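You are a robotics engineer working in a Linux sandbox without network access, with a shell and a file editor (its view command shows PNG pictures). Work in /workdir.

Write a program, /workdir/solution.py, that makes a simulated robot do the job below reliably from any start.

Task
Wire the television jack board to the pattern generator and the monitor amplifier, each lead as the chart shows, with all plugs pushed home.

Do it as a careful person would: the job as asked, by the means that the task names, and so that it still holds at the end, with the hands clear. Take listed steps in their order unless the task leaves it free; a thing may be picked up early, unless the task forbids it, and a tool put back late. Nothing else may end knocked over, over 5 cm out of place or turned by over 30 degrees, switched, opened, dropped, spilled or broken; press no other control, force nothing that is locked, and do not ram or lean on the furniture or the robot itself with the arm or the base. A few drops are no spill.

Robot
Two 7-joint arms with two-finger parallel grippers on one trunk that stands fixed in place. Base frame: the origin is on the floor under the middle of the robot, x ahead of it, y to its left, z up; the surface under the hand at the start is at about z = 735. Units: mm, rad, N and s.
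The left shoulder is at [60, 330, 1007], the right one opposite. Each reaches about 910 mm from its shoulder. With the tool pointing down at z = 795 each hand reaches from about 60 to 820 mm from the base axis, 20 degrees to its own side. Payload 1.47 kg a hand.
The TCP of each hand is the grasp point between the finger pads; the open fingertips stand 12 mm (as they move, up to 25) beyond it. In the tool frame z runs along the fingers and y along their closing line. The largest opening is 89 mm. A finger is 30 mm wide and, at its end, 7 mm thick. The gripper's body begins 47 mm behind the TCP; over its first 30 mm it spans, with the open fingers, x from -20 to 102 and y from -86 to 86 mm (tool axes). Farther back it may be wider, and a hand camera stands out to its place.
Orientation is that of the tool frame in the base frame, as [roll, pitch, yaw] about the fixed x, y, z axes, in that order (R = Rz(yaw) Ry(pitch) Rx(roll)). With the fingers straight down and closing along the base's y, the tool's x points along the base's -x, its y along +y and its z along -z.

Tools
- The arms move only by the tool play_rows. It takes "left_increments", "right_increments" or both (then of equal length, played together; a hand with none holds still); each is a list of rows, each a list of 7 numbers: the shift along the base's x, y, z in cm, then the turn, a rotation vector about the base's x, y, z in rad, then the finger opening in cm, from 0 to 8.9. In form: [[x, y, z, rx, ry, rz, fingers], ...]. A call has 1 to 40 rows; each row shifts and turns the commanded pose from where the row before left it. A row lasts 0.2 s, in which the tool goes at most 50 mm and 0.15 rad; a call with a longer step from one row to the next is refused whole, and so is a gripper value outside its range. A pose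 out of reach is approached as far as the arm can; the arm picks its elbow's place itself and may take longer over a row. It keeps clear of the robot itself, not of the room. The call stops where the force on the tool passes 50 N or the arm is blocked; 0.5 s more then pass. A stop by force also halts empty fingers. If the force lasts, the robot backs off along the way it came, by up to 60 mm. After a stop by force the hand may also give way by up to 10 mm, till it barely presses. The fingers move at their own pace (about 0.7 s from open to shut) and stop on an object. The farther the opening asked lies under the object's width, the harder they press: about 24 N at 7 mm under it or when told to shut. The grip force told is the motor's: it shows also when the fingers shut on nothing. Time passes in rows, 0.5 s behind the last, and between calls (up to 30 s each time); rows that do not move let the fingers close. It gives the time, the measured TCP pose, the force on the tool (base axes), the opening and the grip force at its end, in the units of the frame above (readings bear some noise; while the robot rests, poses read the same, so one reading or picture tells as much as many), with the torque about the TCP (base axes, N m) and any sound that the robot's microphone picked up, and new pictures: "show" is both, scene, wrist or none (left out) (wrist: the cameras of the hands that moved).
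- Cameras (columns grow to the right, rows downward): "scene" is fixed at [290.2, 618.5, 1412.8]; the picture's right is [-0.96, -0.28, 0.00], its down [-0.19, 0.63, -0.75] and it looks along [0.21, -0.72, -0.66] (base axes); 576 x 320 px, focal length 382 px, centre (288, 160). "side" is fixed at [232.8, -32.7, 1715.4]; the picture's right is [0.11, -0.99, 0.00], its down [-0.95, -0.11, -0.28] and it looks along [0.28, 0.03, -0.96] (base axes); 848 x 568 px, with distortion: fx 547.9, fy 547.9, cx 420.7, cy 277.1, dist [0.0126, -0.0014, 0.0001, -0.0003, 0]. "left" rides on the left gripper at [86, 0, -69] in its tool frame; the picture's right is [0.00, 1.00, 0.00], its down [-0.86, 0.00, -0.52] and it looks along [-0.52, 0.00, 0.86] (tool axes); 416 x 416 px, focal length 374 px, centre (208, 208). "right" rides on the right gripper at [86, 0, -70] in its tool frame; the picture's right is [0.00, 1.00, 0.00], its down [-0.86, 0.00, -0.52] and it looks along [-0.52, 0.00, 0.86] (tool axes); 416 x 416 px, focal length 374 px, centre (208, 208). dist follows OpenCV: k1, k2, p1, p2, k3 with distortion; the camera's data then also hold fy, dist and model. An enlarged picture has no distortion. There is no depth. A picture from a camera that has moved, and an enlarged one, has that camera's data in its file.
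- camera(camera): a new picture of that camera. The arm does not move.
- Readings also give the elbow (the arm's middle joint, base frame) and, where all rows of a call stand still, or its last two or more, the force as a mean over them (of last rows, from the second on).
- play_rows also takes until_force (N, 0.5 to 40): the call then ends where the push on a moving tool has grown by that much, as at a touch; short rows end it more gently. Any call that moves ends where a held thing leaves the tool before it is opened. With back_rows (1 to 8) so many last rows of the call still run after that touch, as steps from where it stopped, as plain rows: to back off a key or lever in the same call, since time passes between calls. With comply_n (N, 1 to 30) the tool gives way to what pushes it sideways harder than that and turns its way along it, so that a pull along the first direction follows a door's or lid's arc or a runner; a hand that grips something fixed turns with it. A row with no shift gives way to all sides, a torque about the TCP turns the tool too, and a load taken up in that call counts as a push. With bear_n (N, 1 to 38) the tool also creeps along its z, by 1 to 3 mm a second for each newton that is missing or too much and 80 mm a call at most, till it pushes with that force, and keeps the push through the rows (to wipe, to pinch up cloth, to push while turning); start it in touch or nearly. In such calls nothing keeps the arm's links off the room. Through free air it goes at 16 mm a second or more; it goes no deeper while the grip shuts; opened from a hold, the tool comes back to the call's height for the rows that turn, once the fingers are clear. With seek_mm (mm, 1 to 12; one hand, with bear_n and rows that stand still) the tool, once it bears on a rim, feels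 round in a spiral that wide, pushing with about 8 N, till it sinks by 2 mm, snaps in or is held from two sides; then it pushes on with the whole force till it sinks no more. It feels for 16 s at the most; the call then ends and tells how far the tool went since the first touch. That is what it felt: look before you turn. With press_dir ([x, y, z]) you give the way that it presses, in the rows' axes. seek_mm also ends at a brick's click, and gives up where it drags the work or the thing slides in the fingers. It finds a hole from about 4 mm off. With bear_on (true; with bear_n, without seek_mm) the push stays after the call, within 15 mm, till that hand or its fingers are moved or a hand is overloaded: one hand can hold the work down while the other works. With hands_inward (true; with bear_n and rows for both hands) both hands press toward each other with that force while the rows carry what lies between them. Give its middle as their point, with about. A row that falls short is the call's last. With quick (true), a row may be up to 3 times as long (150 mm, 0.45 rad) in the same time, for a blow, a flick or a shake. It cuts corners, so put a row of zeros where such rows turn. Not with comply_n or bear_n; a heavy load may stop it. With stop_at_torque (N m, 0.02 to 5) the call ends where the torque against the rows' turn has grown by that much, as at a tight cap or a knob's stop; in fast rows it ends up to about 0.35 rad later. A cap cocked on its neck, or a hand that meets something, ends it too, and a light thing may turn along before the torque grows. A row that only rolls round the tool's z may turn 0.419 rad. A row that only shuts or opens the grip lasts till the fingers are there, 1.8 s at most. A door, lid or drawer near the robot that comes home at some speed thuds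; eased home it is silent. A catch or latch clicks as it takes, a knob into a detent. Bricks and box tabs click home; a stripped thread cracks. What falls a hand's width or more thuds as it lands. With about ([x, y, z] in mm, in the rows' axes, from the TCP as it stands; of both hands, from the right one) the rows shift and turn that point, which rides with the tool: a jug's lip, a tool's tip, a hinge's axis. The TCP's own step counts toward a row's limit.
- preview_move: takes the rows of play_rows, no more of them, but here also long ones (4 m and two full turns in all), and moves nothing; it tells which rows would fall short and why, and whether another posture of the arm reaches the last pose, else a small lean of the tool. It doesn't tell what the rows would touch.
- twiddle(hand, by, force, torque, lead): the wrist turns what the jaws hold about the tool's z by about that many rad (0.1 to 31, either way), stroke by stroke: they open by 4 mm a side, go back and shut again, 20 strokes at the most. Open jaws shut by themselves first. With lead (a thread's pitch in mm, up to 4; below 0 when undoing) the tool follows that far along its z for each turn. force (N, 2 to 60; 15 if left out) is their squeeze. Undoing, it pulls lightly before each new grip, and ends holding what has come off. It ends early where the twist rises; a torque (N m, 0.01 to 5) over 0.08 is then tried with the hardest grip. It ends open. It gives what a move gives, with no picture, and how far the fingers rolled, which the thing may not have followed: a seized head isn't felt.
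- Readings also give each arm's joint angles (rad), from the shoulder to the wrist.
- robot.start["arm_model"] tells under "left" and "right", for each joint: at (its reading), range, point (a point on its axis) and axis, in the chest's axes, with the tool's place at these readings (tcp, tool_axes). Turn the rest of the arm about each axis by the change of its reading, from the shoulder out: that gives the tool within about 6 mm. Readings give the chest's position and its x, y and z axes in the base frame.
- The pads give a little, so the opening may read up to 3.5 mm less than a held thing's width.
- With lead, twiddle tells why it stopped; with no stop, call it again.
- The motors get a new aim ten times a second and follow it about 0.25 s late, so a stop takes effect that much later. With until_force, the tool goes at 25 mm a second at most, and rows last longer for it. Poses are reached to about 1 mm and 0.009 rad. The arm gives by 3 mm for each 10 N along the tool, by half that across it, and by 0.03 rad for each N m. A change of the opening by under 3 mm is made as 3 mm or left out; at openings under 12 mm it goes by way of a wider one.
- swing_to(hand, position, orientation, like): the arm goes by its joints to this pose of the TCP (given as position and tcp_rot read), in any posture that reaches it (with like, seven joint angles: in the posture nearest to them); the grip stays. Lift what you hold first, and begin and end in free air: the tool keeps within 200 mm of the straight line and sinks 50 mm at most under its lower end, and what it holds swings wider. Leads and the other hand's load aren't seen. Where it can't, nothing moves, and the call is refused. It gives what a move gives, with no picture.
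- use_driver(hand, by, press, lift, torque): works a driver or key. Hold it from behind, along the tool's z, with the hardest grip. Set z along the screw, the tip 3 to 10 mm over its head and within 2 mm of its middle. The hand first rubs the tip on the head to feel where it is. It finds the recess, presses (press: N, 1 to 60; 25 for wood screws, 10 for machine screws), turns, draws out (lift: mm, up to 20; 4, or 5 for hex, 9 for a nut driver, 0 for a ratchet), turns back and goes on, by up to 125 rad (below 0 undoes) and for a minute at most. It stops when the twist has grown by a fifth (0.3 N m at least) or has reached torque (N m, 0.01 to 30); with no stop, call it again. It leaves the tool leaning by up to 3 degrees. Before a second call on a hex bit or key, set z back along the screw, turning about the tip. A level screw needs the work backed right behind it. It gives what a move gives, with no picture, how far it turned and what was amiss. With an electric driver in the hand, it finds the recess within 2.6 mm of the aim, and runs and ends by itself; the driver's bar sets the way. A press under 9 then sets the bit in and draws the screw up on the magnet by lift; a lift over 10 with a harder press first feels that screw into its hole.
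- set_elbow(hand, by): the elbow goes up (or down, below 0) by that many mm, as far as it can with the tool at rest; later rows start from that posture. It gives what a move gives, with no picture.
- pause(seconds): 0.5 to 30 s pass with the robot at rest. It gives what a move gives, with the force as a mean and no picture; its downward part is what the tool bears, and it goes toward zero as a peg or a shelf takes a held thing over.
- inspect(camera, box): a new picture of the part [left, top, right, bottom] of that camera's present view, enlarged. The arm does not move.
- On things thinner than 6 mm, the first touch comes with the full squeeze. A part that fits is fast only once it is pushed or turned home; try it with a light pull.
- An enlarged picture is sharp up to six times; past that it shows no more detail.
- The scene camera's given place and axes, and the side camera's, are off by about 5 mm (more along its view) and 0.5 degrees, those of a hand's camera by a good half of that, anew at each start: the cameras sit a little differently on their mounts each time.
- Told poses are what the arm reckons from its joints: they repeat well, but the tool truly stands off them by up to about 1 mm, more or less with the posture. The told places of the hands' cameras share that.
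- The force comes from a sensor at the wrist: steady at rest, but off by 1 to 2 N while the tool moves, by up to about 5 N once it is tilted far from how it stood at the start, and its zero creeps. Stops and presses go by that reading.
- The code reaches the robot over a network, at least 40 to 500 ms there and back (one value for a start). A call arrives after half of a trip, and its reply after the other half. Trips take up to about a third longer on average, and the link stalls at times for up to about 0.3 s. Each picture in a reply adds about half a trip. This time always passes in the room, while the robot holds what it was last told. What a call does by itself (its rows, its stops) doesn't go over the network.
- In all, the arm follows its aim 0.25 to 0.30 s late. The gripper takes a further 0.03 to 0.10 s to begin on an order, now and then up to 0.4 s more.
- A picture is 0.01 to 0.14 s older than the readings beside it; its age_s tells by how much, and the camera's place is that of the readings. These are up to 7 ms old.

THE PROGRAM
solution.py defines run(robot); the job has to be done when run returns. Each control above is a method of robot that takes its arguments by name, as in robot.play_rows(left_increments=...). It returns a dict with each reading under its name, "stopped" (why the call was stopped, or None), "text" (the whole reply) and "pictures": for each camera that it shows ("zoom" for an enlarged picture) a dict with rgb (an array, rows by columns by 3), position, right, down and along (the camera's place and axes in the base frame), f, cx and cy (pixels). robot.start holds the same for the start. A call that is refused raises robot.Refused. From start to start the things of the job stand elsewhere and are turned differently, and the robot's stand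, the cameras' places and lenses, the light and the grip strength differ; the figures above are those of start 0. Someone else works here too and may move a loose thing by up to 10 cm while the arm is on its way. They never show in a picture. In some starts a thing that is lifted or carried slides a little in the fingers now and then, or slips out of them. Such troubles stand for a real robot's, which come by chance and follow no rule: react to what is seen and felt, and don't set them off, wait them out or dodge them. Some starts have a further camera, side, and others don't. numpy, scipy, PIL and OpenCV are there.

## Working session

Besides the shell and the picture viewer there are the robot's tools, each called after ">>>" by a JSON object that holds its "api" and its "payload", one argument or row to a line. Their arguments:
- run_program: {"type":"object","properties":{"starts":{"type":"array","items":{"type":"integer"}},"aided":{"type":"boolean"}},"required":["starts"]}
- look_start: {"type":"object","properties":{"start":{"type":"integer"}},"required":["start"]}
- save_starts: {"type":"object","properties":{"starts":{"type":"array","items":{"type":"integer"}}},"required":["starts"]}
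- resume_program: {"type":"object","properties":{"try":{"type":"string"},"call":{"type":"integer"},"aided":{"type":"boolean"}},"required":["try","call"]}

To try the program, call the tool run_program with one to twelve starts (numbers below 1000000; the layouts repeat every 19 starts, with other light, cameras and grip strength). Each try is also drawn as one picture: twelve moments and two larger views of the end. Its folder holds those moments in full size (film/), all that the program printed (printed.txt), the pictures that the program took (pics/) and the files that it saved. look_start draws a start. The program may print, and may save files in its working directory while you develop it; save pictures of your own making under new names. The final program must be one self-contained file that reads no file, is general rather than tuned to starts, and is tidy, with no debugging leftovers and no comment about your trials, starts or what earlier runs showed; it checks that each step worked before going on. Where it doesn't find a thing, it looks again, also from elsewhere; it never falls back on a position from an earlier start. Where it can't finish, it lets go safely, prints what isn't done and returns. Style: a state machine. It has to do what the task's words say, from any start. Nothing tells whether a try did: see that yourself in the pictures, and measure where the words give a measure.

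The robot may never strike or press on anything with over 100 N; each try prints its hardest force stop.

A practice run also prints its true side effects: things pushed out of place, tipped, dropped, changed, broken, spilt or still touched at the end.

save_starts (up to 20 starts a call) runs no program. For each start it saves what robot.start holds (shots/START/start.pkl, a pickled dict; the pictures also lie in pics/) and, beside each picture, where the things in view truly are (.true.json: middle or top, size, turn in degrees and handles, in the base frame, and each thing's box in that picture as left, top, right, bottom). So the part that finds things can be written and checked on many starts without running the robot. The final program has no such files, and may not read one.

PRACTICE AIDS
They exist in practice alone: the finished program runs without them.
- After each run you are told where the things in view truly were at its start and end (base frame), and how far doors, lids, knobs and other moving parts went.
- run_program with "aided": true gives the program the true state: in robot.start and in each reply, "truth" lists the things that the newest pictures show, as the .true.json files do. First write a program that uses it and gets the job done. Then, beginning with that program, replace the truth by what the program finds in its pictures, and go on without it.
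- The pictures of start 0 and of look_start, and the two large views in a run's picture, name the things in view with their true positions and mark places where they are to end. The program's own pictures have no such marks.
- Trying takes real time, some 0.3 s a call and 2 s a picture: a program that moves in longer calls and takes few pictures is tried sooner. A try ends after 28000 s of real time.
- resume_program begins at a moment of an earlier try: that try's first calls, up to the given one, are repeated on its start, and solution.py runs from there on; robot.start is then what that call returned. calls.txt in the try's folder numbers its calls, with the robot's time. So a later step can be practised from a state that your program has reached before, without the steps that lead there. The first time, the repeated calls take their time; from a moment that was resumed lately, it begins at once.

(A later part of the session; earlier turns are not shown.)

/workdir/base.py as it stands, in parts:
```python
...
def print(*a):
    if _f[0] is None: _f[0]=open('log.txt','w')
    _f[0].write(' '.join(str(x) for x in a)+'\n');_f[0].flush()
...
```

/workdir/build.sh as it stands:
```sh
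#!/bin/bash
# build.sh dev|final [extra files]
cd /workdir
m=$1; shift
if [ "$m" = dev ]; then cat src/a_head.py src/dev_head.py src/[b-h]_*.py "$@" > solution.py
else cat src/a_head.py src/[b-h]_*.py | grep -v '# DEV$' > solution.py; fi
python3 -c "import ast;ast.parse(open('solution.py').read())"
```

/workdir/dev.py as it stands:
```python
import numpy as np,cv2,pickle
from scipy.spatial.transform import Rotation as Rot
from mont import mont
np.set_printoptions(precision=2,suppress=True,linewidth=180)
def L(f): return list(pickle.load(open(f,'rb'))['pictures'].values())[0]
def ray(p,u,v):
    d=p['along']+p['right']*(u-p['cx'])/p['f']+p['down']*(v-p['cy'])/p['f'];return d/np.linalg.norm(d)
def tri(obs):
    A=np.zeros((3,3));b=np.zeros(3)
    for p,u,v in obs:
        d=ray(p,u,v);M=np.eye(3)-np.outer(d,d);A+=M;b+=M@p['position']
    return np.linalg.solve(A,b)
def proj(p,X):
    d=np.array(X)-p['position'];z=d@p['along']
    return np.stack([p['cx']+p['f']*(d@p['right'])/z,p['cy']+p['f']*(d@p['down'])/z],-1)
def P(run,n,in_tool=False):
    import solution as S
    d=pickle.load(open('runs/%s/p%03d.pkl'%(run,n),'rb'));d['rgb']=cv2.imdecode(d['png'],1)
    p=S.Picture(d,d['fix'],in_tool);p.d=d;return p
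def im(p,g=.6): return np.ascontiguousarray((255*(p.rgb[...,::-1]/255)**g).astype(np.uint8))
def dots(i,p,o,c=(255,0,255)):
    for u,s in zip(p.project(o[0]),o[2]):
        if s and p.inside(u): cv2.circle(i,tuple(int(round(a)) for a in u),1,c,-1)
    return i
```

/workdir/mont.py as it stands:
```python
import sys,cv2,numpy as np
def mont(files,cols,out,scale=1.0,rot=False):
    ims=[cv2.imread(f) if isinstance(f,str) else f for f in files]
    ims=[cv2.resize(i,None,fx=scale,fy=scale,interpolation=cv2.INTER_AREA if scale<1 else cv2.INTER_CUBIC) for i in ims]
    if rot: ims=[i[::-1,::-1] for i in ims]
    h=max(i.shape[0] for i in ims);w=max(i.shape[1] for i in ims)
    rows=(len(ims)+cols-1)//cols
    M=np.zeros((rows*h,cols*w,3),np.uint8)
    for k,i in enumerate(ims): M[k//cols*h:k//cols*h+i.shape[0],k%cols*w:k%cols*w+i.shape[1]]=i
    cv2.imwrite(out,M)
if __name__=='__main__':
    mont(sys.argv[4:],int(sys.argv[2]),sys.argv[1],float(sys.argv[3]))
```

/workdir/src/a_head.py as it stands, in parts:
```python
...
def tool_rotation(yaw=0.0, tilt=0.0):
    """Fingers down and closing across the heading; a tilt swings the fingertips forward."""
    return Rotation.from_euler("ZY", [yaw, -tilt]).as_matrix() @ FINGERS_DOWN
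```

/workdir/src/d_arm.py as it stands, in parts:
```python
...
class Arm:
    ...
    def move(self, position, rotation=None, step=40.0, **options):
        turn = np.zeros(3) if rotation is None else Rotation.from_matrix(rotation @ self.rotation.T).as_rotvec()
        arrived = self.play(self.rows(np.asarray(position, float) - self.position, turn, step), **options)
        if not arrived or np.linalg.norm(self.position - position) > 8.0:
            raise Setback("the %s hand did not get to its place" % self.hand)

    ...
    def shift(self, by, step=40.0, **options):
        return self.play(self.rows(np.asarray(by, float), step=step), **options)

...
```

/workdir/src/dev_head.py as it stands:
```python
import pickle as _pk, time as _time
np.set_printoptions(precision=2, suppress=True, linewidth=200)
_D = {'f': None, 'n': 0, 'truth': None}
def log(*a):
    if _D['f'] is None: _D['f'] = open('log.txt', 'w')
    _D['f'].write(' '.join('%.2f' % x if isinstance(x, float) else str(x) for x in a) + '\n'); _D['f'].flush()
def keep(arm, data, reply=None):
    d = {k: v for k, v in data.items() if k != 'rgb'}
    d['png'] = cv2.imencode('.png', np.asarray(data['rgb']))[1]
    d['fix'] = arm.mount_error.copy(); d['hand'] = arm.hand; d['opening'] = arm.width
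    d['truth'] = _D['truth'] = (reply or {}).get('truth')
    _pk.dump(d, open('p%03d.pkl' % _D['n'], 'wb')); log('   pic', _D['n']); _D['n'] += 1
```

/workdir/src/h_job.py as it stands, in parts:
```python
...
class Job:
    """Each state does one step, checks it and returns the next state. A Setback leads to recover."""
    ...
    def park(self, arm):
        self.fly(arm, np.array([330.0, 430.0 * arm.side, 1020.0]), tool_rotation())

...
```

>>> {"api": "run_program", "payload": {
  "starts": [0,1,2,3],
  "aided": true
}}

```text
start 0: the program ran to its end; ended at 786 s after 647 calls; force stops 0; side effects: none; picture: runs/010_start0/film.png
truly, at the start (base frame, mm): yellow patch lead middle [398.0, 142.0, 748.0]; yellow patch plug middle [523.0, 164.0, 752.0], turned -90.0 degrees; yellow patch plug middle [523.0, 120.0, 752.0], turned -90.0 degrees; white patch lead middle [398.0, -182.0, 748.0]; white patch plug middle [522.0, -160.0, 752.0], turned -90.0 degrees; white patch plug middle [522.0, -204.0, 752.0], turned -90.0 degrees; red patch lead middle [398.0, 250.0, 748.0]; red patch plug middle [523.0, 272.0, 752.0], turned -90.0 degrees; red patch plug middle [523.0, 228.0, 752.0], turned -90.0 degrees; green patch lead middle [398.0, -74.0, 748.0]; green patch plug middle [522.0, -52.0, 752.0], turned -90.0 degrees; green patch plug middle [522.0, -96.0, 752.0], turned -90.0 degrees; grey patch lead middle [398.0, 34.0, 748.0]; grey patch plug middle [523.0, 56.0, 752.0], turned -90.0 degrees; grey patch plug middle [522.0, 12.0, 752.0], turned -90.0 degrees; blue patch lead middle [398.0, -290.0, 748.0]
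truly, at the end (base frame, mm): yellow patch lead middle [455.0, 133.0, 766.0]; yellow patch plug middle [573.0, 205.0, 788.0], turned -90.0 degrees; yellow patch plug middle [573.0, 58.0, 788.0], turned -90.0 degrees; white patch lead middle [482.0, 60.0, 769.0]; white patch plug middle [573.0, 30.0, 788.0], turned -90.0 degrees; white patch plug middle [573.0, 173.0, 788.0], turned -90.0 degrees; red patch lead middle [464.0, 71.0, 771.0]; red patch plug middle [573.0, 2.0, 788.0], turned -90.0 degrees; red patch plug middle [573.0, 141.0, 788.0], turned -90.0 degrees; green patch lead middle [472.0, -124.0, 768.0]; green patch plug middle [573.0, -42.0, 788.0], turned -90.0 degrees; green patch plug middle [573.0, -245.0, 788.0], turned -90.0 degrees; grey patch lead middle [490.0, -89.0, 773.0]; grey patch plug middle [573.0, -181.0, 788.0], turned -90.0 degrees; grey patch plug middle [573.0, -70.0, 788.0], turned -90.0 degrees; blue patch lead middle [461.0, -160.0, 769.0]
All six leads are plugged in.

start 1: the program ran to its end; ended at 772 s after 616 calls; force stops 0; side effects: none; picture: runs/010_start1/film.png
truly, at the start (base frame, mm): yellow patch lead middle [398.0, 192.0, 748.0]; yellow patch plug middle [523.0, 214.0, 752.0], turned -90.0 degrees; yellow patch plug middle [523.0, 170.0, 752.0], turned -90.0 degrees; white patch lead middle [398.0, -132.0, 748.0]; white patch plug middle [522.0, -110.0, 752.0], turned -90.0 degrees; white patch plug middle [522.0, -154.0, 752.0], turned -90.0 degrees; red patch lead middle [398.0, 300.0, 748.0]; red patch plug middle [523.0, 322.0, 752.0], turned -90.0 degrees; red patch plug middle [523.0, 278.0, 752.0], turned -90.0 degrees; green patch lead middle [398.0, -24.0, 748.0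]; green patch plug middle [522.0, -2.0, 752.0], turned -90.0 degrees; green patch plug middle [522.0, -46.0, 752.0], turned -90.0 degrees; grey patch lead middle [398.0, 84.0, 748.0]; grey patch plug middle [523.0, 106.0, 752.0], turned -90.0 degrees; grey patch plug middle [523.0, 62.0, 752.0], turned -90.0 degrees; blue patch lead middle [398.0, -240.0, 748.0]
truly, at the end (base frame, mm): yellow patch lead middle [455.0, 183.0, 766.0]; yellow patch plug middle [573.0, 255.0, 788.0], turned -90.0 degrees; yellow patch plug middle [573.0, 108.0, 788.0], turned -90.0 degrees; white patch lead middle [482.0, 110.0, 769.0]; white patch plug middle [573.0, 80.0, 788.0], turned -90.0 degrees; white patch plug middle [573.0, 223.0, 788.0], turned -90.0 degrees; red patch lead middle [464.0, 121.0, 771.0]; red patch plug middle [573.0, 52.0, 788.0], turned -90.0 degrees; red patch plug middle [573.0, 191.0, 788.0], turned -90.0 degrees; green patch lead middle [473.0, -73.0, 768.0]; green patch plug middle [573.0, 8.0, 788.0], turned -90.0 degrees; green patch plug middle [573.0, -195.0, 788.0], turned -90.0 degrees; grey patch lead middle [490.0, -39.0, 773.0]; grey patch plug middle [573.0, -131.0, 788.0], turned -90.0 degrees; grey patch plug middle [573.0, -20.0, 788.0], turned -90.0 degrees; blue patch lead middle [461.0, -110.0, 769.0]
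All six leads are plugged in.

start 2: the program ran to its end; ended at 618 s after 359 calls; force stops 0; side effects: none; picture: runs/010_start2/film.png
truly, at the start (base frame, mm): yellow patch lead middle [498.0, 192.0, 748.0]; yellow patch plug middle [623.0, 214.0, 752.0], turned -90.0 degrees; yellow patch plug middle [623.0, 170.0, 752.0], turned -90.0 degrees; white patch lead middle [498.0, -132.0, 748.0]; white patch plug middle [622.0, -110.0, 752.0], turned -90.0 degrees; white patch plug middle [622.0, -154.0, 752.0], turned -90.0 degrees; red patch lead middle [498.0, 300.0, 748.0]; red patch plug middle [623.0, 322.0, 752.0], turned -90.0 degrees; red patch plug middle [623.0, 278.0, 752.0], turned -90.0 degrees; green patch lead middle [498.0, -24.0, 748.0]; green patch plug middle [622.0, -2.0, 752.0], turned -90.0 degrees; green patch plug middle [622.0, -46.0, 752.0], turned -90.0 degrees; grey patch lead middle [498.0, 84.0, 748.0]; grey patch plug middle [623.0, 106.0, 752.0], turned -90.0 degrees; grey patch plug middle [623.0, 62.0, 752.0], turned -90.0 degrees; blue patch lead middle [498.0, -240.0, 748.0]
truly, at the end (base frame, mm): yellow patch lead middle [529.0, 230.0, 758.0]; yellow patch plug middle [672.0, 255.0, 788.0], turned -90.0 degrees; yellow patch plug middle [623.0, 169.0, 752.0], turned -88.0 degrees; white patch lead middle [498.0, -132.0, 748.0]; white patch plug middle [622.0, -110.0, 752.0], turned -90.0 degrees; white patch plug middle [622.0, -154.0, 752.0], turned -90.0 degrees; red patch lead middle [498.0, 300.0, 748.0]; red patch plug middle [623.0, 322.0, 752.0], turned -90.0 degrees; red patch plug middle [623.0, 278.0, 752.0], turned -90.0 degrees; green patch lead middle [530.0, 3.0, 758.0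]; green patch plug middle [672.0, 8.0, 788.0], turned -90.0 degrees; green patch plug middle [623.0, -47.0, 752.0], turned -88.0 degrees; grey patch lead middle [498.0, 84.0, 748.0]; grey patch plug middle [623.0, 106.0, 752.0], turned -90.0 degrees; grey patch plug middle [623.0, 62.0, 752.0], turned -90.0 degrees; blue patch lead middle [498.0, -240.0, 748.0]
Not plugged in: GENERATOR L, GENERATOR R, AV IN VIDEO, AV IN L, AV IN R, AV OUT L, AV OUT R, MONITOR VIDEO, MONITOR L, MONITOR R

start 3: the program ran to its end; ended at 1136 s after 800 calls; force stops 0; side effects: none; picture: runs/010_start3/film.png
truly, at the start (base frame, mm): yellow patch lead middle [348.0, 142.0, 748.0]; yellow patch plug middle [472.0, 164.0, 752.0], turned -90.0 degrees; yellow patch plug middle [472.0, 120.0, 752.0], turned -90.0 degrees; white patch lead middle [348.0, -182.0, 748.0]; white patch plug middle [472.0, -160.0, 752.0], turned -90.0 degrees; white patch plug middle [472.0, -204.0, 752.0], turned -90.0 degrees; red patch lead middle [348.0, 250.0, 748.0]; red patch plug middle [472.0, 272.0, 752.0], turned -90.0 degrees; red patch plug middle [472.0, 228.0, 752.0], turned -90.0 degrees; green patch lead middle [348.0, -74.0, 748.0]; green patch plug middle [472.0, -52.0, 752.0], turned -90.0 degrees; green patch plug middle [472.0, -96.0, 752.0], turned -90.0 degrees; grey patch lead middle [348.0, 34.0, 748.0]; grey patch plug middle [472.0, 56.0, 752.0], turned -90.0 degrees; grey patch plug middle [472.0, 12.0, 752.0], turned -90.0 degrees; blue patch lead middle [348.0, -290.0, 748.0]
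truly, at the end (base frame, mm): yellow patch lead middle [417.0, 98.0, 765.0]; yellow patch plug middle [523.0, 205.0, 788.0], turned -90.0 degrees; yellow patch plug middle [523.0, 58.0, 788.0], turned -90.0 degrees; white patch lead middle [417.0, 83.0, 764.0]; white patch plug middle [523.0, 30.0, 788.0], turned -90.0 degrees; white patch plug middle [523.0, 173.0, 788.0], turned -90.0 degrees; red patch lead middle [414.0, 69.0, 768.0]; red patch plug middle [523.0, 2.0, 788.0], turned -90.0 degrees; red patch plug middle [523.0, 141.0, 788.0], turned -90.0 degrees; green patch lead middle [412.0, -140.0, 766.0]; green patch plug middle [523.0, -42.0, 788.0], turned -90.0 degrees; green patch plug middle [523.0, -245.0, 788.0], turned -90.0 degrees; grey patch lead middle [451.0, -59.0, 773.0]; grey patch plug middle [523.0, -181.0, 788.0], turned -90.0 degrees; grey patch plug middle [523.0, -70.0, 788.0], turned -90.0 degrees; blue patch lead middle [411.0, -156.0, 766.0]
All six leads are plugged in.
```

```bash
cd /workdir && python3 rep.py 010
```

```text
010_start0 grip 23.9 Fmax 23 picks 14 lay 1 draw 0 snap 12 pop 0 press 0 judge 7.0..9.8 q0.50 q lying 0.65 held 0.50 ahead 0.89 calib 0.88
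     318 SETBACK the right hand did not get to its place
010_start1 grip 27.9 Fmax 23 picks 13 lay 0 draw 0 snap 12 pop 0 press 0 judge 7.1..9.0 q0.78 q lying 0.71 held 0.75 ahead 0.94 calib 0.95
     445 SETBACK the fingers did not close on the plug
010_start2 grip 27.9 Fmax 20 picks 27 lay 0 draw 0 snap 2 pop 0 press 0 judge 7.5..8.1 q0.72 q lying 0.79 held 0.78 ahead 0.89 calib 0.92
     229 SETBACK the right hand did not get to its place
     244 SETBACK the right hand did not get to its place
     259 SETBACK the right hand did not get to its place
     274 SETBACK the right hand did not get to its place
     289 SETBACK the right hand did not get to its place
     304 SETBACK the right hand did not get to its place
     319 SETBACK the right hand did not get to its place
     334 SETBACK the right hand did not get to its place
010_start3 grip 27.9 Fmax 23 picks 20 lay 2 draw 0 snap 12 pop 0 press 0 judge 7.1..8.8 q0.79 q lying 0.67 held 0.34 ahead 0.93 calib 0.96
     476 SETBACK the plug slipped out
     711 SETBACK the fingers did not close on the plug
     737 SETBACK the fingers did not close on the plug
     765 SETBACK the fingers did not close on the plug
     793 SETBACK the fingers did not close on the plug
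     947 SETBACK the fingers did not close on the plug
     979 SETBACK the plug slid in the fingers
     1080 SETBACK the right hand did not get to its place
```

```bash
cd /workdir && cat > sl.sh <<'E'
#!/bin/bash
sed -n "$2p" /workdir/runs/$1/log.txt | sed 's/T \[[^]]*\]//; s/  */ /g' | cut -c1-${3:-170}
E
chmod +x sl.sh; ./sl.sh 010_start0 312,318; echo; ./sl.sh 010_start1 430,446; echo; ./sl.sh 010_start2 222,229; grep turn runs/010_start2/log.txt; grep turn runs/010_start3/log.txt | cut -c1-100| sed -n '1,4p;17,20p'
```

```text
r t=258.6 [ 518. -160.8 787.7] [ 0. -0. -0.1] F [0.4 0.3 0. ] w 20.30 0.10 
r t=259.6 [ 517.4 -162.4 786.7] [ 0. -0. -0.1] F [0.5 0.2 0. ] w 20.30 0.10 
r t=262.4 [ 517.5 -161.7 771. ] [ 0. 0. -0.1] F [-0.2 -0.2 1. ] w 20.30 0.20 stopped in row 11 (right hand): the force on the tool changed by as much as was asked; the 
r t=263.4 [ 517.5 -161.6 772. ] [ 0. -0. -0.1] F [ 0.3 -0.2 0.1] w 20.30 0.00 
r t=264.7 [ 517.5 -161.5 772. ] [ 0. -0. -0.1] F [0.4 0. 0.6] w 13.30 23.90 
r t=266.4 [ 517.6 -161.9 838.1] [ 0. -0. -0.1] F [ 0. 0.2 -0.1] w 0.00 17.10 stopped in row 4 (right hand): the held thing left the tool; the commanded pose is now the 
SETBACK the right hand did not get to its place

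== pick
r t=378.3 [513.9 67.1 876.9] [ 0. -0. 0.2] F [ 0.2 0. -0.1] w 88.70 0.00 
 pic 101
r t=379.8 [514.1 127.9 875. ] [ 0. -0. 0.1] F [ 0.1 0.2 -0.2] w 88.70 0.10 
 pic 102
turn [5.934, -0.698] [1.077, 0.731, -0.424, 1.321, 0.305, 1.154, -2.519]
lying [523.01 106.53 750.35] [-1.87 -0.91 -1.75] -2.02 2.60 0.71
r t=382.1 [518. 106. 865.] [-2.1 -0. 0.1] F [ 0.1 0.4 -0.1] w 19.60 0.00 
r t=384.2 [517.6 107.3 787.7] [-2.1 0.1 0.1] F [-0.4 0.2 0.8] w 19.60 0.00 
r t=385.1 [518.5 106.6 786.8] [-2.1 0.1 0.1] F [-0.4 0.4 0.3] w 19.60 0.10 
r t=386.1 [518.2 106.8 788. ] [-2.1 0.1 0.1] F [-0.7 0.5 -0.3] w 19.60 0.10 
r t=387.0 [518.2 107.1 787.3] [-2.1 -0. 0.1] F [-0.2 0.4 0.3] w 19.60 0.00 
r t=389.7 [518.7 106.8 774.5] [-2.1 -0. -0. ] F [ 0.7 -0.1 1.7] w 19.60 0.20 stopped in row 10 (right hand): the force on the tool changed by as much as was asked; the 
r t=390.6 [517.2 106.9 775.7] [-2.1 -0. -0. ] F [0.4 0. 0.8] w 19.60 0.20 
r t=392.0 [517.6 107.1 777.8] [-2.1 -0. 0.1] F [-0.2 -0.1 3.6] w 10.10 27.10 
SETBACK the fingers did not close on the plug
== recover

== choose
CHOSE grey [622.91 63.38 752.42] ('AV OUT', 'L') ['left', 'right'] ['right']
l t=246.1 [ 329.4 429. 1021.3] [-0. -0. 0.1] F [-0.1 -0.1 -0.2] w 88.80 0.20 
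== pick
r t=249.1 [609.6 23.8 875.9] [ 0.1 -0.3 0.1] F [ 0.3 -0.3 -0.2] w 88.80 0.00 
 pic 63
r t=251.8 [609.8 33.1 876.2] [-0.1 -0.3 0.5] F [ 0.3 -0.1 -0.1] w 88.80 0.10 
SETBACK the right hand did not get to its place
turn [0.175, -6.283] [0.414, 0.428, -0.185, 1.754, 0.093, 0.965, -2.95]
turn [0.698, -5.934] [0.513, 0.747, 0.091, 1.237, -0.066, 1.157, -2.532]
turn [0.349, -5.76] [1.033, 0.033, -0.59, 2.293, 0.026, 0.817, -2.714]
turn [6.283, -0.524] [1.058, 0.23, -0.442, 2.054, 0.129, 0.88, -2.594]
turn [6.109, -0.524] [1.079, 0.347, -0.368, 1.894, 0.148, 0.929, -2.499]
turn [5.76, -0.349] [0.972, 0.045, -0.525, 2.272, 0.026, 0.834, -2.709]
turn [5.76, -0.349] [0.543, 0.134, 0.028, 2.155, -0.009, 0.852, -2.663]
turn [5.934, -0.873] [0.852, -0.117, -0.728, 2.419, -0.112, 0.819, -2.936]
turn [5.411, -1.222] [2.019, -0.216, -1.459, 2.342, -0.293, 0.848, -2.274]
turn [5.411, -1.222] [2.025, -0.202, -1.468, 2.337, -0.276, 0.846, -2.286]
```

```bash
cd /workdir && ./sl.sh 010_start3 466,486 260; echo ...; ./sl.sh 010_start3 694,711; echo ...;  ./sl.sh 010_start3 930,947; echo ...; ./sl.sh 010_start3 966,979; echo ...; ./sl.sh 010_start3 1074,1080
```

```text
r t=437.8 [468.4 55.4 866.5] [-2.3 0. 0.1] F [-0.3 -0.2 0.1] w 20.30 0.10 
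r t=440.0 [468.5 55.5 787.3] [-2.1 0.1 -0.2] F [-0.1 -0.1 0.9] w 20.30 0.00 
r t=441.0 [468.4 56.5 787.7] [-2.1 0. -0.2] F [-0.1 -0.2 0.7] w 20.30 0.00 
r t=442.9 [468.6 56.5 787.2] [-2.1 0. -0.2] F [-0.1 -0.1 0.8] w 20.30 0.10 
r t=443.9 [467.4 55.2 787. ] [-1.9 0. -0.2] F [ 0. -0.1 0.8] w 20.30 0.00 
r t=446.6 [468.9 55.4 774.7] [-2.1 0. -0.2] F [ 0.2 -0.2 1.8] w 20.30 0.00 stopped in row 9 (right hand): the force on the tool changed by as much as was asked; the 
r t=447.6 [467.3 55.5 775.7] [-1.9 0. -0.2] F [ 0.1 -0.1 0.7] w 20.30 0.10 
r t=449.1 [467.4 55.4 776.5] [-2.1 0. -0.2] F [-0.2 0. 1.9] w 11.20 28.20 
r t=450.7 [467.6 55.6 837.3] [-2.1 0. -0.2] F [ 0.2 -0.1 -0.1] w 6.30 27.00 
== carry
SETBACK the plug slipped out
== recover
== lay_down
r t=452.0 [462.3 83.2 837.7] [ 0. 0. -0.2] F [ 0.2 -0.1 0.1] w 6.30 26.80 
r t=453.9 [463.7 82.8 787.9] [ 0.1 -0.3 0.2] F [ 0.2 -0.2 0.2] w 6.30 27.10 
r t=455.0 [462. 83.9 787.8] [ 0.1 -0.3 0.2] F [ 0. -0.2 0.1] w 6.30 27.30 
r t=456.0 [463.6 82.8 787.9] [ 0.1 -0.3 0.2] F [ 0.1 -0.1 0.1] w 6.30 27.60 
r t=457.1 [463.5 84.2 788. ] [ 0.1 -0.3 0.2] F [ 0.1 -0.1 0. ] w 6.30 27.20 
r t=459.1 [462.7 83.9 780.4] [ 0.1 -0.3 0.2] F [ 0.2 -0.1 0.6] w 6.30 26.90 stopped in row 6 (right hand): the force on the tool changed by as much as was asked; the 
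r t=460.1 [462.7 83.9 780.4] [ 0.1 -0.3 0.2] F [ 0.2 -0.1 0.6] w 6.30 27.30 
r t=461.6 [462.7 83.9 780.4] [ 0.1 -0.3 0.2] F [ 0.2 -0.2 0.4] w 19.90 0.00 
...
CHOSE grey [467.39 86.29 752.37] ('MONITOR', 'L') ['left', 'right'] ['left', 'right']
l t=646.3 [ 329.9 430.9 1019.2] [-0.1 -0.1 -0.3] F [0.5 0.4 0.3] w 88.90 0.10 
== pick
r t=649.6 [460.3 45.2 876.6] [ 6. -0.1 0.1] F [0.6 0. 0. ] w 88.90 0.00 
 pic 136
r t=651.4 [453.9 105.7 875.4] [ 6. -0.1 0. ] F [ 0.3 -0.6 -0.2] w 88.90 0.00 
 pic 137
turn [6.109, -0.524] [1.115, 0.503, -0.339, 1.66, 0.188, 1.011, -2.531]
lying [468.75 83.57 752.02] [ 1.36 -2.73 -0.34] 3.81 1.16 0.74
r t=654.0 [463.7 84.1 865.5] [ 3.5 0.2 -0.2] F [0.6 0. 0. ] w 20.30 0.00 
r t=656.3 [463.8 83.6 787.9] [ 4. -0.1 0.2] F [ 0.7 -0.2 0.7] w 20.30 0.00 
r t=657.3 [463.4 82.5 787.2] [ 4. -0.1 0.2] F [ 0.5 -0.3 0.5] w 20.30 0.00 
r t=658.3 [463.4 83.4 787.4] [ 4. -0.1 0.2] F [ 0.4 -0.2 0.4] w 20.30 0.10 
r t=659.4 [463.5 83.4 787.6] [ 4. -0.1 0.2] F [ 0.5 -0.1 0.3] w 20.30 0.20 
r t=662.2 [464.9 83. 774.8] [ 4. -0.1 0.2] F [ 0.6 -0.2 1.7] w 20.30 0.50 stopped in row 10 (right hand): the force on the tool changed by as much as was asked; the 
r t=663.3 [463.6 83.7 775.7] [ 4. -0.1 0.2] F [ 0.4 -0.2 0.5] w 20.30 0.00 
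r t=664.9 [463.6 83.7 776.6] [ 4. -0.2 0.2] F [ 0.3 -0.3 1.7] w 10.80 27.40 
SETBACK the fingers did not close on the plug
...
CHOSE green [477.39 -97.71 752.37] ('MONITOR', 'VIDEO') ['right', 'left'] ['right']
l t=886.3 [ 330.1 428.6 1020. ] [-0. 0.1 -0. ] F [0.8 0.8 0.7] w 88.90 0.00 
== pick
r t=888.1 [ 468. -134.2 875.6] [5.7 0.3 0.2] F [0.5 0.3 0.5] w 88.50 0.10 
 pic 170
r t=889.8 [460.6 -75.8 875.9] [ 6.1 0.1 -0.3] F [ 0.4 -0.1 0. ] w 88.50 0.00 
 pic 171
turn [5.76, -0.349] [0.564, 0.134, 0.002, 2.154, -0.007, 0.86, -2.677]
lying [474. -97.93 751.42] [-3.4 -0.22 -0.95] 2.59 1.95 0.82
r t=891.6 [469.6 -98.6 866.2] [ 2.7 -0.4 -0. ] F [0.2 0.1 0.1] w 19.90 0.10 
r t=893.9 [468.6 -97.9 788.3] [ 2.7 -0. 0.1] F [ 1. -0.5 1.1] w 19.90 0.20 
r t=895.1 [468.6 -98.1 787.1] [ 2.7 -0.1 0.1] F [ 0.7 -0.8 0.8] w 19.90 0.10 
r t=896.2 [468.6 -98.2 787. ] [ 2.7 -0.1 0.1] F [ 0.6 -0.7 0.8] w 19.90 0.20 
r t=897.2 [469.7 -97.9 788.3] [ 2.7 -0. 0.1] F [ 0.3 -0.3 0.7] w 19.90 0.10 
r t=899.3 [470. -98.7 781. ] [ 2.7 -0. -0.1] F [ 0.7 -1.6 2.5] w 19.90 0.00 stopped in row 6 (right hand): the force on the tool changed by as much as was asked; the 
r t=900.4 [469.6 -97.4 782.1] [ 2.7 -0. -0.1] F [ 0.8 -1.1 0.9] w 19.90 0.60 
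r t=902.0 [469.8 -97.6 782.2] [ 2.7 -0. -0.1] F [ 0.5 -0.3 0.6] w 0.00 21.30 
SETBACK the fingers did not close on the plug
...
lying [475.36 -97.18 750.91] [-1.53 -1.98 -1.46] 3.19 1.60 0.71
r t=921.3 [469.9 -97.1 866.5] [ 3.6 -0.2 -0.1] F [0.3 0.1 0. ] w 19.60 0.00 
r t=923.5 [471. -98.2 787.5] [ 3.2 0. -0.2] F [ 0.8 -0.5 0.4] w 19.60 0.00 
r t=924.6 [470.9 -97.2 787.8] [ 3.2 -0.1 -0.2] F [ 0.6 -0.5 0.5] w 19.60 0.30 
r t=925.6 [470. -97.4 788. ] [ 3.2 -0.1 -0.2] F [ 0.7 -0.7 0.6] w 19.60 0.60 
r t=926.7 [470. -97.5 787.9] [ 3.2 -0.1 -0.2] F [ 0.7 -0.5 0.6] w 19.60 0.20 
r t=929.6 [471.8 -98.6 775.6] [ 3.2 -0.1 -0.4] F [ 1.4 -2.6 2.5] w 19.90 1.90 stopped in row 9 (right hand): the force on the tool changed by as much as was asked; the 
r t=930.7 [470.6 -98.1 776.7] [ 3.2 -0.1 -0.4] F [ 1.6 -2.6 1.9] w 19.90 1.10 
r t=932.1 [471.6 -98.5 777.2] [ 2.8 -0.1 -0. ] F [ 2.2 -3.3 3. ] w 12.90 27.80 
r t=933.7 [470. -97.6 836.4] [2.8 0. 0.1] F [ 0.4 0. -0.6] w 12.90 27.90 
== carry
 pic 176
held [-22.77 0. 25.8 ] -> [-24.15 0.83 24.97] 0.44 0.34
SETBACK the plug slid in the fingers
...
r t=1024.9 [ 427.8 -133.8 787.1] [-5.7 0. 0.1] F [ 0.6 -0.1 0. ] w 19.60 0.10 
r t=1025.9 [ 428.8 -134.7 787.9] [-5.7 0.1 -0.1] F [ 0.1 -0.2 -0.2] w 19.60 0.10 
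r t=1028.6 [ 429.5 -134.2 774.3] [-5.7 0. 0.1] F [ 0.6 -0.2 1. ] w 19.60 0.30 stopped in row 9 (right hand): the force on the tool changed by as much as was asked; the 
r t=1029.7 [ 428.4 -134.3 775.2] [-5.7 0. 0.1] F [ 0.6 0. -0.1] w 19.60 0.00 
r t=1031.2 [ 428.9 -134.2 775.8] [-5.7 0. -0.1] F [ 1. -0.5 1.2] w 11.20 28.30 
r t=1032.6 [ 428.2 -134.4 813.4] [-5.7 0. 0.1] F [ 0.4 -0.4 -0.6] w 0.00 22.20 stopped in row 3 (right hand): the held thing left the tool; the commanded pose is now the 
SETBACK the right hand did not get to its place
```

```bash
cd /workdir && python3 -c "
from dev import *
import glob
last=lambda r:len(glob.glob('runs/%s/p*.pkl'%r))-1
ims=[im(P(r,n),.8) for r,n in (('010_start1',101),('010_start3',136),('010_start3',170),('010_start3',168),('010_start1',last('010_start1')),('010_start1',last('010_start1')-1),('010_start3',last('010_start3')),('010_start3',last('010_start3')-1))]
mont(ims,4,'v/a.png',1,True)
d=pickle.load(open('shots/2/start.pkl','rb'))
for h in ('left','right'):
    m=d['arm_model'][h];print(h,type(m),m if isinstance(m,dict) and h=='left' else '')
print([j['range'] for j in d['arm_model']['right']['joints']])
"; tail -5 runs/010_start2/calls.txt | cut -c1-200
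```

```text
left <class 'dict'> {'at': [1.60186, -0.48555, -1.17792, 2.08532, -0.46513, 1.28509, -2.53212], 'range': [[-3.05433, 3.05433], [-2.02458, 2.05949], [-3.05433, 3.05433], [-0.05236, 3.15905], [-3.05433, 3.05433], [-1.65806, 3.10669], [-3.05433, 3.05433]], 'point': [[60.0, 330.0, 0.0], [60.0, 330.0, 0.0], [64.2, 466.7, 259.1], [112.2, 447.4, 268.5], [417.7, 276.8, 239.2], [417.7, 276.8, 239.2], [480.2, 233.1, 142.4]], 'axis': [[0.0, 0.0, -1.0], [0.9995, -0.031, 0.0], [-0.0145, -0.4664, -0.8845], [0.408, 0.8048, -0.4311], [-0.7875, 0.5491, 0.2798], [0.5718, 0.8204, -0.0005], [-0.0015, 0.0017, 1.0]], 'slides': [False, False, False, False, False, False, False], 'tcp': [480.4, 232.9, -7.4], 'tool_axes': [[-1.0, -0.0007, -0.0015], [-0.0007, 1.0, -0.0017], [0.0015, -0.0017, -1.0]]}
right <class 'dict'> 
355 606.8 s camera
356 610.3 s play_rows
357 610.7 s camera
358 614.5 s play_rows
359 617.9 s play_rowsTraceback (most recent call last):
  File "<string>", line 10, in <module>
    print([j['range'] for j in d['arm_model']['right']['joints']])
                               ~~~~~~~~~~~~~~~~~~~~~~~^^^^^^^^^^
KeyError: 'joints'
```

View /workdir/v/a.png

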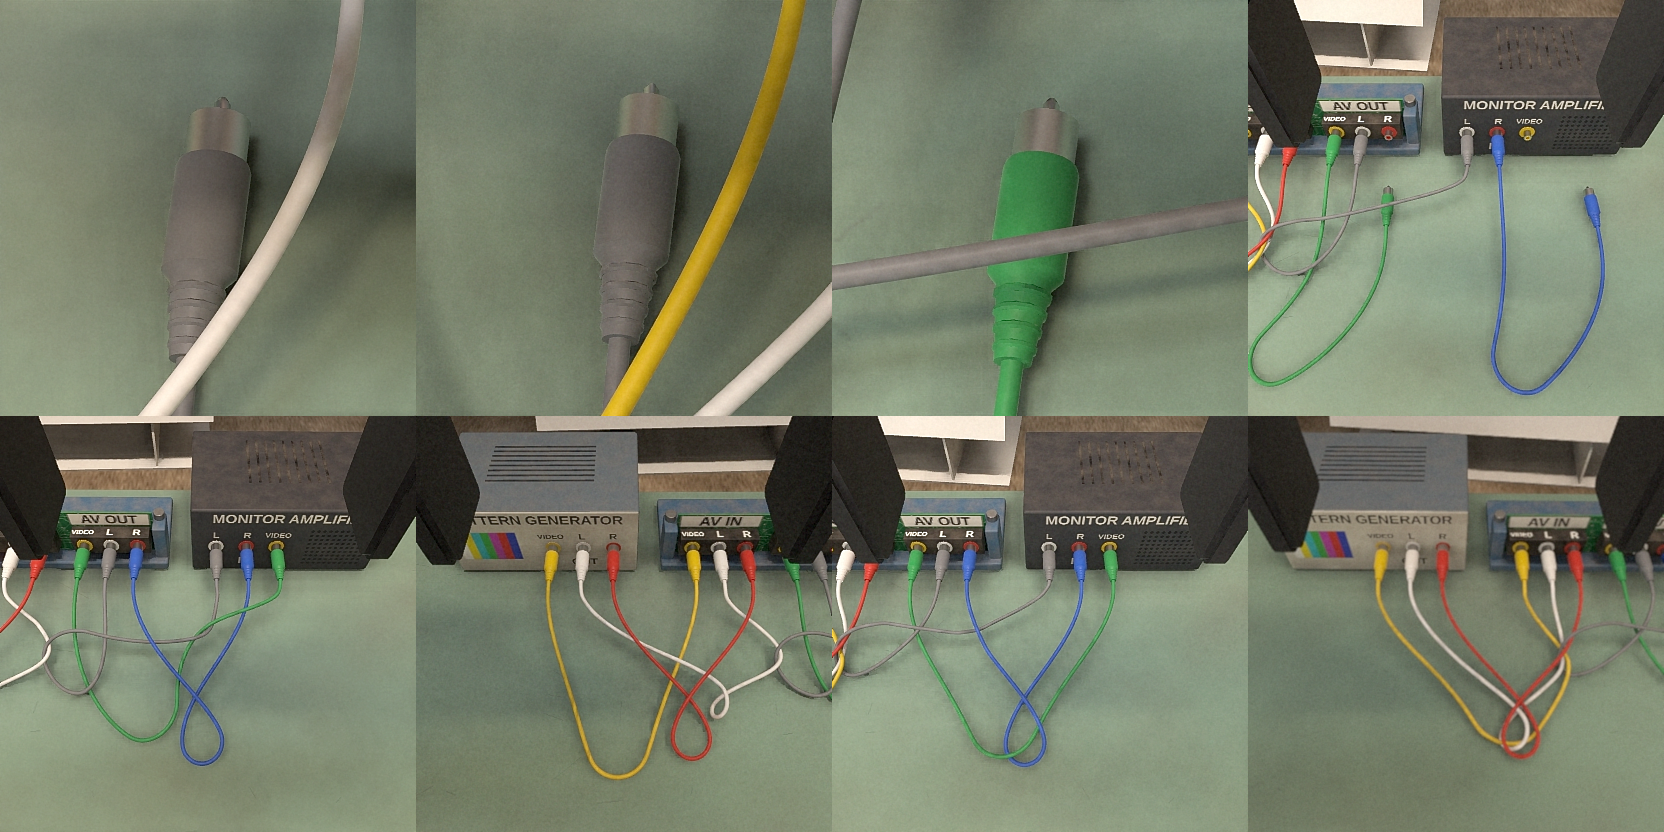

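```bash
cd /workdir && cat > src/x3.py <<'E'

def run(robot):
    J=Job(robot);A,B=J.arms
    def pv(a,p,yaw):
        t=Rotation.from_matrix(tool_rotation(yaw)@a.rotation.T).as_rotvec()
        return robot.preview_move(**{a.hand+'_increments':[[*((np.array(p)-a.position)/10),*t,8.9]]})
    for a,b in ((B,A),(A,B)):
        J.park(b);s=a.side
        a.move(np.array([500,120*s,1016.]),tool_rotation())
        if s<0:
            for p,y in (([610,24,876],0),([610,84,876],0),([700,200,876],0),([500,-200,800],1.3)):
                r=pv(a,p,y);log(p,y,{k:v for k,v in r.items() if k!='pictures'})
        for z in (770,876):
            for x in (470,520,570,620,670):
                o=''
                for y in range(-300,301,20):
                    r=pv(a,[x,y*s,z],0);o+='.' if 'short' in r['text'] and 'no row' not in r['text'].lower() else '#'
                log(a.hand,z,x,o)
    J.park(A);B.move(np.array([610,24,876.]),tool_rotation());B.shift([0,60,0]);log(B.reply['text'])
E
./build.sh dev src/x3.py
```

```text
(no output)
```

>>> {"api": "run_program", "payload": {
  "starts": [2],
  "aided": true
}}

```text
start 2: the program ran to its end; ended at 284 s after 631 calls; force stops 0; side effects: none; picture: runs/011_start2/film.png
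truly, at the start (base frame, mm): yellow patch lead middle [498.0, 192.0, 748.0]; yellow patch plug middle [623.0, 214.0, 752.0], turned -90.0 degrees; yellow patch plug middle [623.0, 170.0, 752.0], turned -90.0 degrees; white patch lead middle [498.0, -132.0, 748.0]; white patch plug middle [622.0, -110.0, 752.0], turned -90.0 degrees; white patch plug middle [622.0, -154.0, 752.0], turned -90.0 degrees; red patch lead middle [498.0, 300.0, 748.0]; red patch plug middle [623.0, 322.0, 752.0], turned -90.0 degrees; red patch plug middle [623.0, 278.0, 752.0], turned -90.0 degrees; green patch lead middle [498.0, -24.0, 748.0]; green patch plug middle [622.0, -2.0, 752.0], turned -90.0 degrees; green patch plug middle [622.0, -46.0, 752.0], turned -90.0 degrees; grey patch lead middle [498.0, 84.0, 748.0]; grey patch plug middle [623.0, 106.0, 752.0], turned -90.0 degrees; grey patch plug middle [623.0, 62.0, 752.0], turned -90.0 degrees; blue patch lead middle [498.0, -240.0, 748.0]
truly, at the end (base frame, mm): yellow patch lead middle [498.0, 192.0, 748.0]; yellow patch plug middle [623.0, 214.0, 752.0], turned -90.0 degrees; yellow patch plug middle [623.0, 170.0, 752.0], turned -90.0 degrees; white patch lead middle [498.0, -132.0, 748.0]; white patch plug middle [622.0, -110.0, 752.0], turned -90.0 degrees; white patch plug middle [622.0, -154.0, 752.0], turned -90.0 degrees; red patch lead middle [498.0, 300.0, 748.0]; red patch plug middle [623.0, 322.0, 752.0], turned -90.0 degrees; red patch plug middle [623.0, 278.0, 752.0], turned -90.0 degrees; green patch lead middle [498.0, -24.0, 748.0]; green patch plug middle [622.0, -2.0, 752.0], turned -90.0 degrees; green patch plug middle [622.0, -46.0, 752.0], turned -90.0 degrees; grey patch lead middle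 [498.0, 84.0, 748.0]; grey patch plug middle [623.0, 106.0, 752.0], turned -90.0 degrees; grey patch plug middle [623.0, 62.0, 752.0], turned -90.0 degrees; blue patch lead middle [498.0, -240.0, 748.0]
```

```bash
cd /workdir && cut -c1-700 runs/011_start2/log.txt | head -48
```

```text
l t=2.2 [ 329.2  431.  1019.7] [ 0.1 -0.3 -0.2] F [-0.2  0.1  0.5] T [-0.03, -0.02, -0.01] w 88.80 0.00  
r t=3.8 [ 501.1 -121.  1016.9] [-0.3 -0.  -0. ] F [0.3 0.1 0. ] T [-0.04, 0.02, 0.01] w 88.80 0.10  
[610, 24, 876] 0 {'stopped': None, 'text': 'every row is in reach', 'every row is in reach': '', 'truth': [{'name': 'yellow patch lead', 'centre': [498.0, 192.0, 748.0], 'corners': [[599.0, 170.0, 751.0], [599.0, 214.0, 751.0], [414.0, 209.0, 748.0], [414.0, 175.0, 748.0]], 'top_z': 751.0}, {'name': 'yellow patch plug', 'centre': [623.0, 214.0, 752.0], 'size': [13.0, 11.0, 49.0], 'yaw': -90.0, 'tilt': 91, 'foot_top_z': [746.0, 758.0]}, {'name': 'yellow patch plug', 'centre': [623.0, 170.0, 752.0], 'size': [13.0, 11.0, 49.0], 'yaw': -90.0, 'tilt': 91, 'foot_top_z': [746.0, 758.0]}, {'name': 'white patch lead', 'centre': [498.0, -132.0, 748.0], 'corners': [[599.0, -154.0, 751.0], [599.0, -110.
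[610, 84, 876] 0 {'stopped': None, 'text': 'every row is in reach', 'every row is in reach': '', 'truth': [{'name': 'yellow patch lead', 'centre': [498.0, 192.0, 748.0], 'corners': [[599.0, 170.0, 751.0], [599.0, 214.0, 751.0], [414.0, 209.0, 748.0], [414.0, 175.0, 748.0]], 'top_z': 751.0}, {'name': 'yellow patch plug', 'centre': [623.0, 214.0, 752.0], 'size': [13.0, 11.0, 49.0], 'yaw': -90.0, 'tilt': 91, 'foot_top_z': [746.0, 758.0]}, {'name': 'yellow patch plug', 'centre': [623.0, 170.0, 752.0], 'size': [13.0, 11.0, 49.0], 'yaw': -90.0, 'tilt': 91, 'foot_top_z': [746.0, 758.0]}, {'name': 'white patch lead', 'centre': [498.0, -132.0, 748.0], 'corners': [[599.0, -154.0, 751.0], [599.0, -110.
[700, 200, 876] 0 {'stopped': None, 'text': 'right hand would fall short: row 1 (row 1: the arm is stretched; short by 145.0 mm and 0.0 rad; no clear posture reaches the last pose from here)', 'right hand would fall short': 'row 1 (row 1: the arm is stretched; short by 145.0 mm and 0.0 rad; no clear posture reaches the last pose from here)', 'truth': [{'name': 'yellow patch lead', 'centre': [498.0, 192.0, 748.0], 'corners': [[599.0, 170.0, 751.0], [599.0, 214.0, 751.0], [414.0, 209.0, 748.0], [414.0, 175.0, 748.0]], 'top_z': 751.0}, {'name': 'yellow patch plug', 'centre': [623.0, 214.0, 752.0], 'size': [13.0, 11.0, 49.0], 'yaw': -90.0, 'tilt': 91, 'foot_top_z': [746.0, 758.0]}, {'name': 'yel
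[500, -200, 800] 1.30 {'stopped': None, 'text': 'right hand would fall short: row 1 (row 1: joint 7 at its end (1 is at the shoulder); short by 33.0 mm and 0.192 rad; another posture of the arm reaches the last pose)', 'right hand would fall short': 'row 1 (row 1: joint 7 at its end (1 is at the shoulder); short by 33.0 mm and 0.192 rad; another posture of the arm reaches the last pose)', 'truth': [{'name': 'yellow patch lead', 'centre': [498.0, 192.0, 748.0], 'corners': [[599.0, 170.0, 751.0], [599.0, 214.0, 751.0], [414.0, 209.0, 748.0], [414.0, 175.0, 748.0]], 'top_z': 751.0}, {'name': 'yellow patch plug', 'centre': [623.0, 214.0, 752.0], 'size': [13.0, 11.0, 49.0], 'yaw': -90.0, 'tilt': 
right 770 470 ..#############################
right 770 520 ....###########################
right 770 570 ......#########################
right 770 620 .........######################
right 770 670 ............###################
right 876 470 ...############################
right 876 520 ....###########################
right 876 570 .......########################
right 876 620 .........######################
right 876 670 .............##################
r t=139.9 [ 328.5 -428.  1018.5] [ 0.2 -0.   0.2] F [-0.1 -0.3 -0.2] T [0.03, -0.02, 0.0] w 88.80 0.10  
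l t=143.5 [ 501.9  120.6 1016.3] [0.  0.3 0.3] F [-0.2 -0.2 -0.2] T [0.01, -0.04, -0.01] w 88.80 0.00  
left 770 470 ..#############################
left 770 520 ....###########################
left 770 570 ......#########################
left 770 620 .........######################
left 770 670 ............###################
left 876 470 ...############################
left 876 520 ....###########################
left 876 570 .......########################
left 876 620 ..........#####################
left 876 670 .............##################
l t=278.2 [ 330.   431.1 1020.4] [ 0.1 -0.1  0.1] F [ 0.5 -0.1  0.3] T [0.0, 0.05, -0.01] w 88.80 0.00  
r t=282.3 [609.9  24.  875.9] [-0.  -0.  -0.2] F [ 0.3 -0.2 -0.4] T [0.03, 0.04, -0.02] w 88.80 0.10  
r t=283.5 [610.   29.4 875.8] [ 0.1  0.1 -0.2] F [ 0.4 -0.2 -0.5] T [0.03, 0.06, 0.01] w 88.80 0.10  
t: 283.5
left_position: [330.8, 430.0, 1019.2]
left_tcp_rot: [-3.142, 0.0, 3.14]
left_wrist_force: [-0.2, -0.1, -0.2]
left_ft_torque: [0.0, -0.03, -0.01]
left_grip_width: 88.8
left_grasp_force: 0.1
left_joint angles: [0.911, -1.131, -0.777, 2.402, -0.693, 1.691, -2.728]
left_elbow: [-64.0, 549.1, 1165.9]
right_position: [609.7, 29.6, 875.9]
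right_tcp_rot: [-3.138, -0.002, -3.14]
right_wrist_force: [0.4, -0.2, -0.5]
right_ft_torque: [0.03, 0.06, 0.01]
right_grip_width: 88.8
right_grasp_force: 0.1
right_joint angles: [3.06, -1.319, -1.599, 1.157, -1.33, 1.651, -2.063]
right_elbow: [347.2, -301.0, 1078.9]
```

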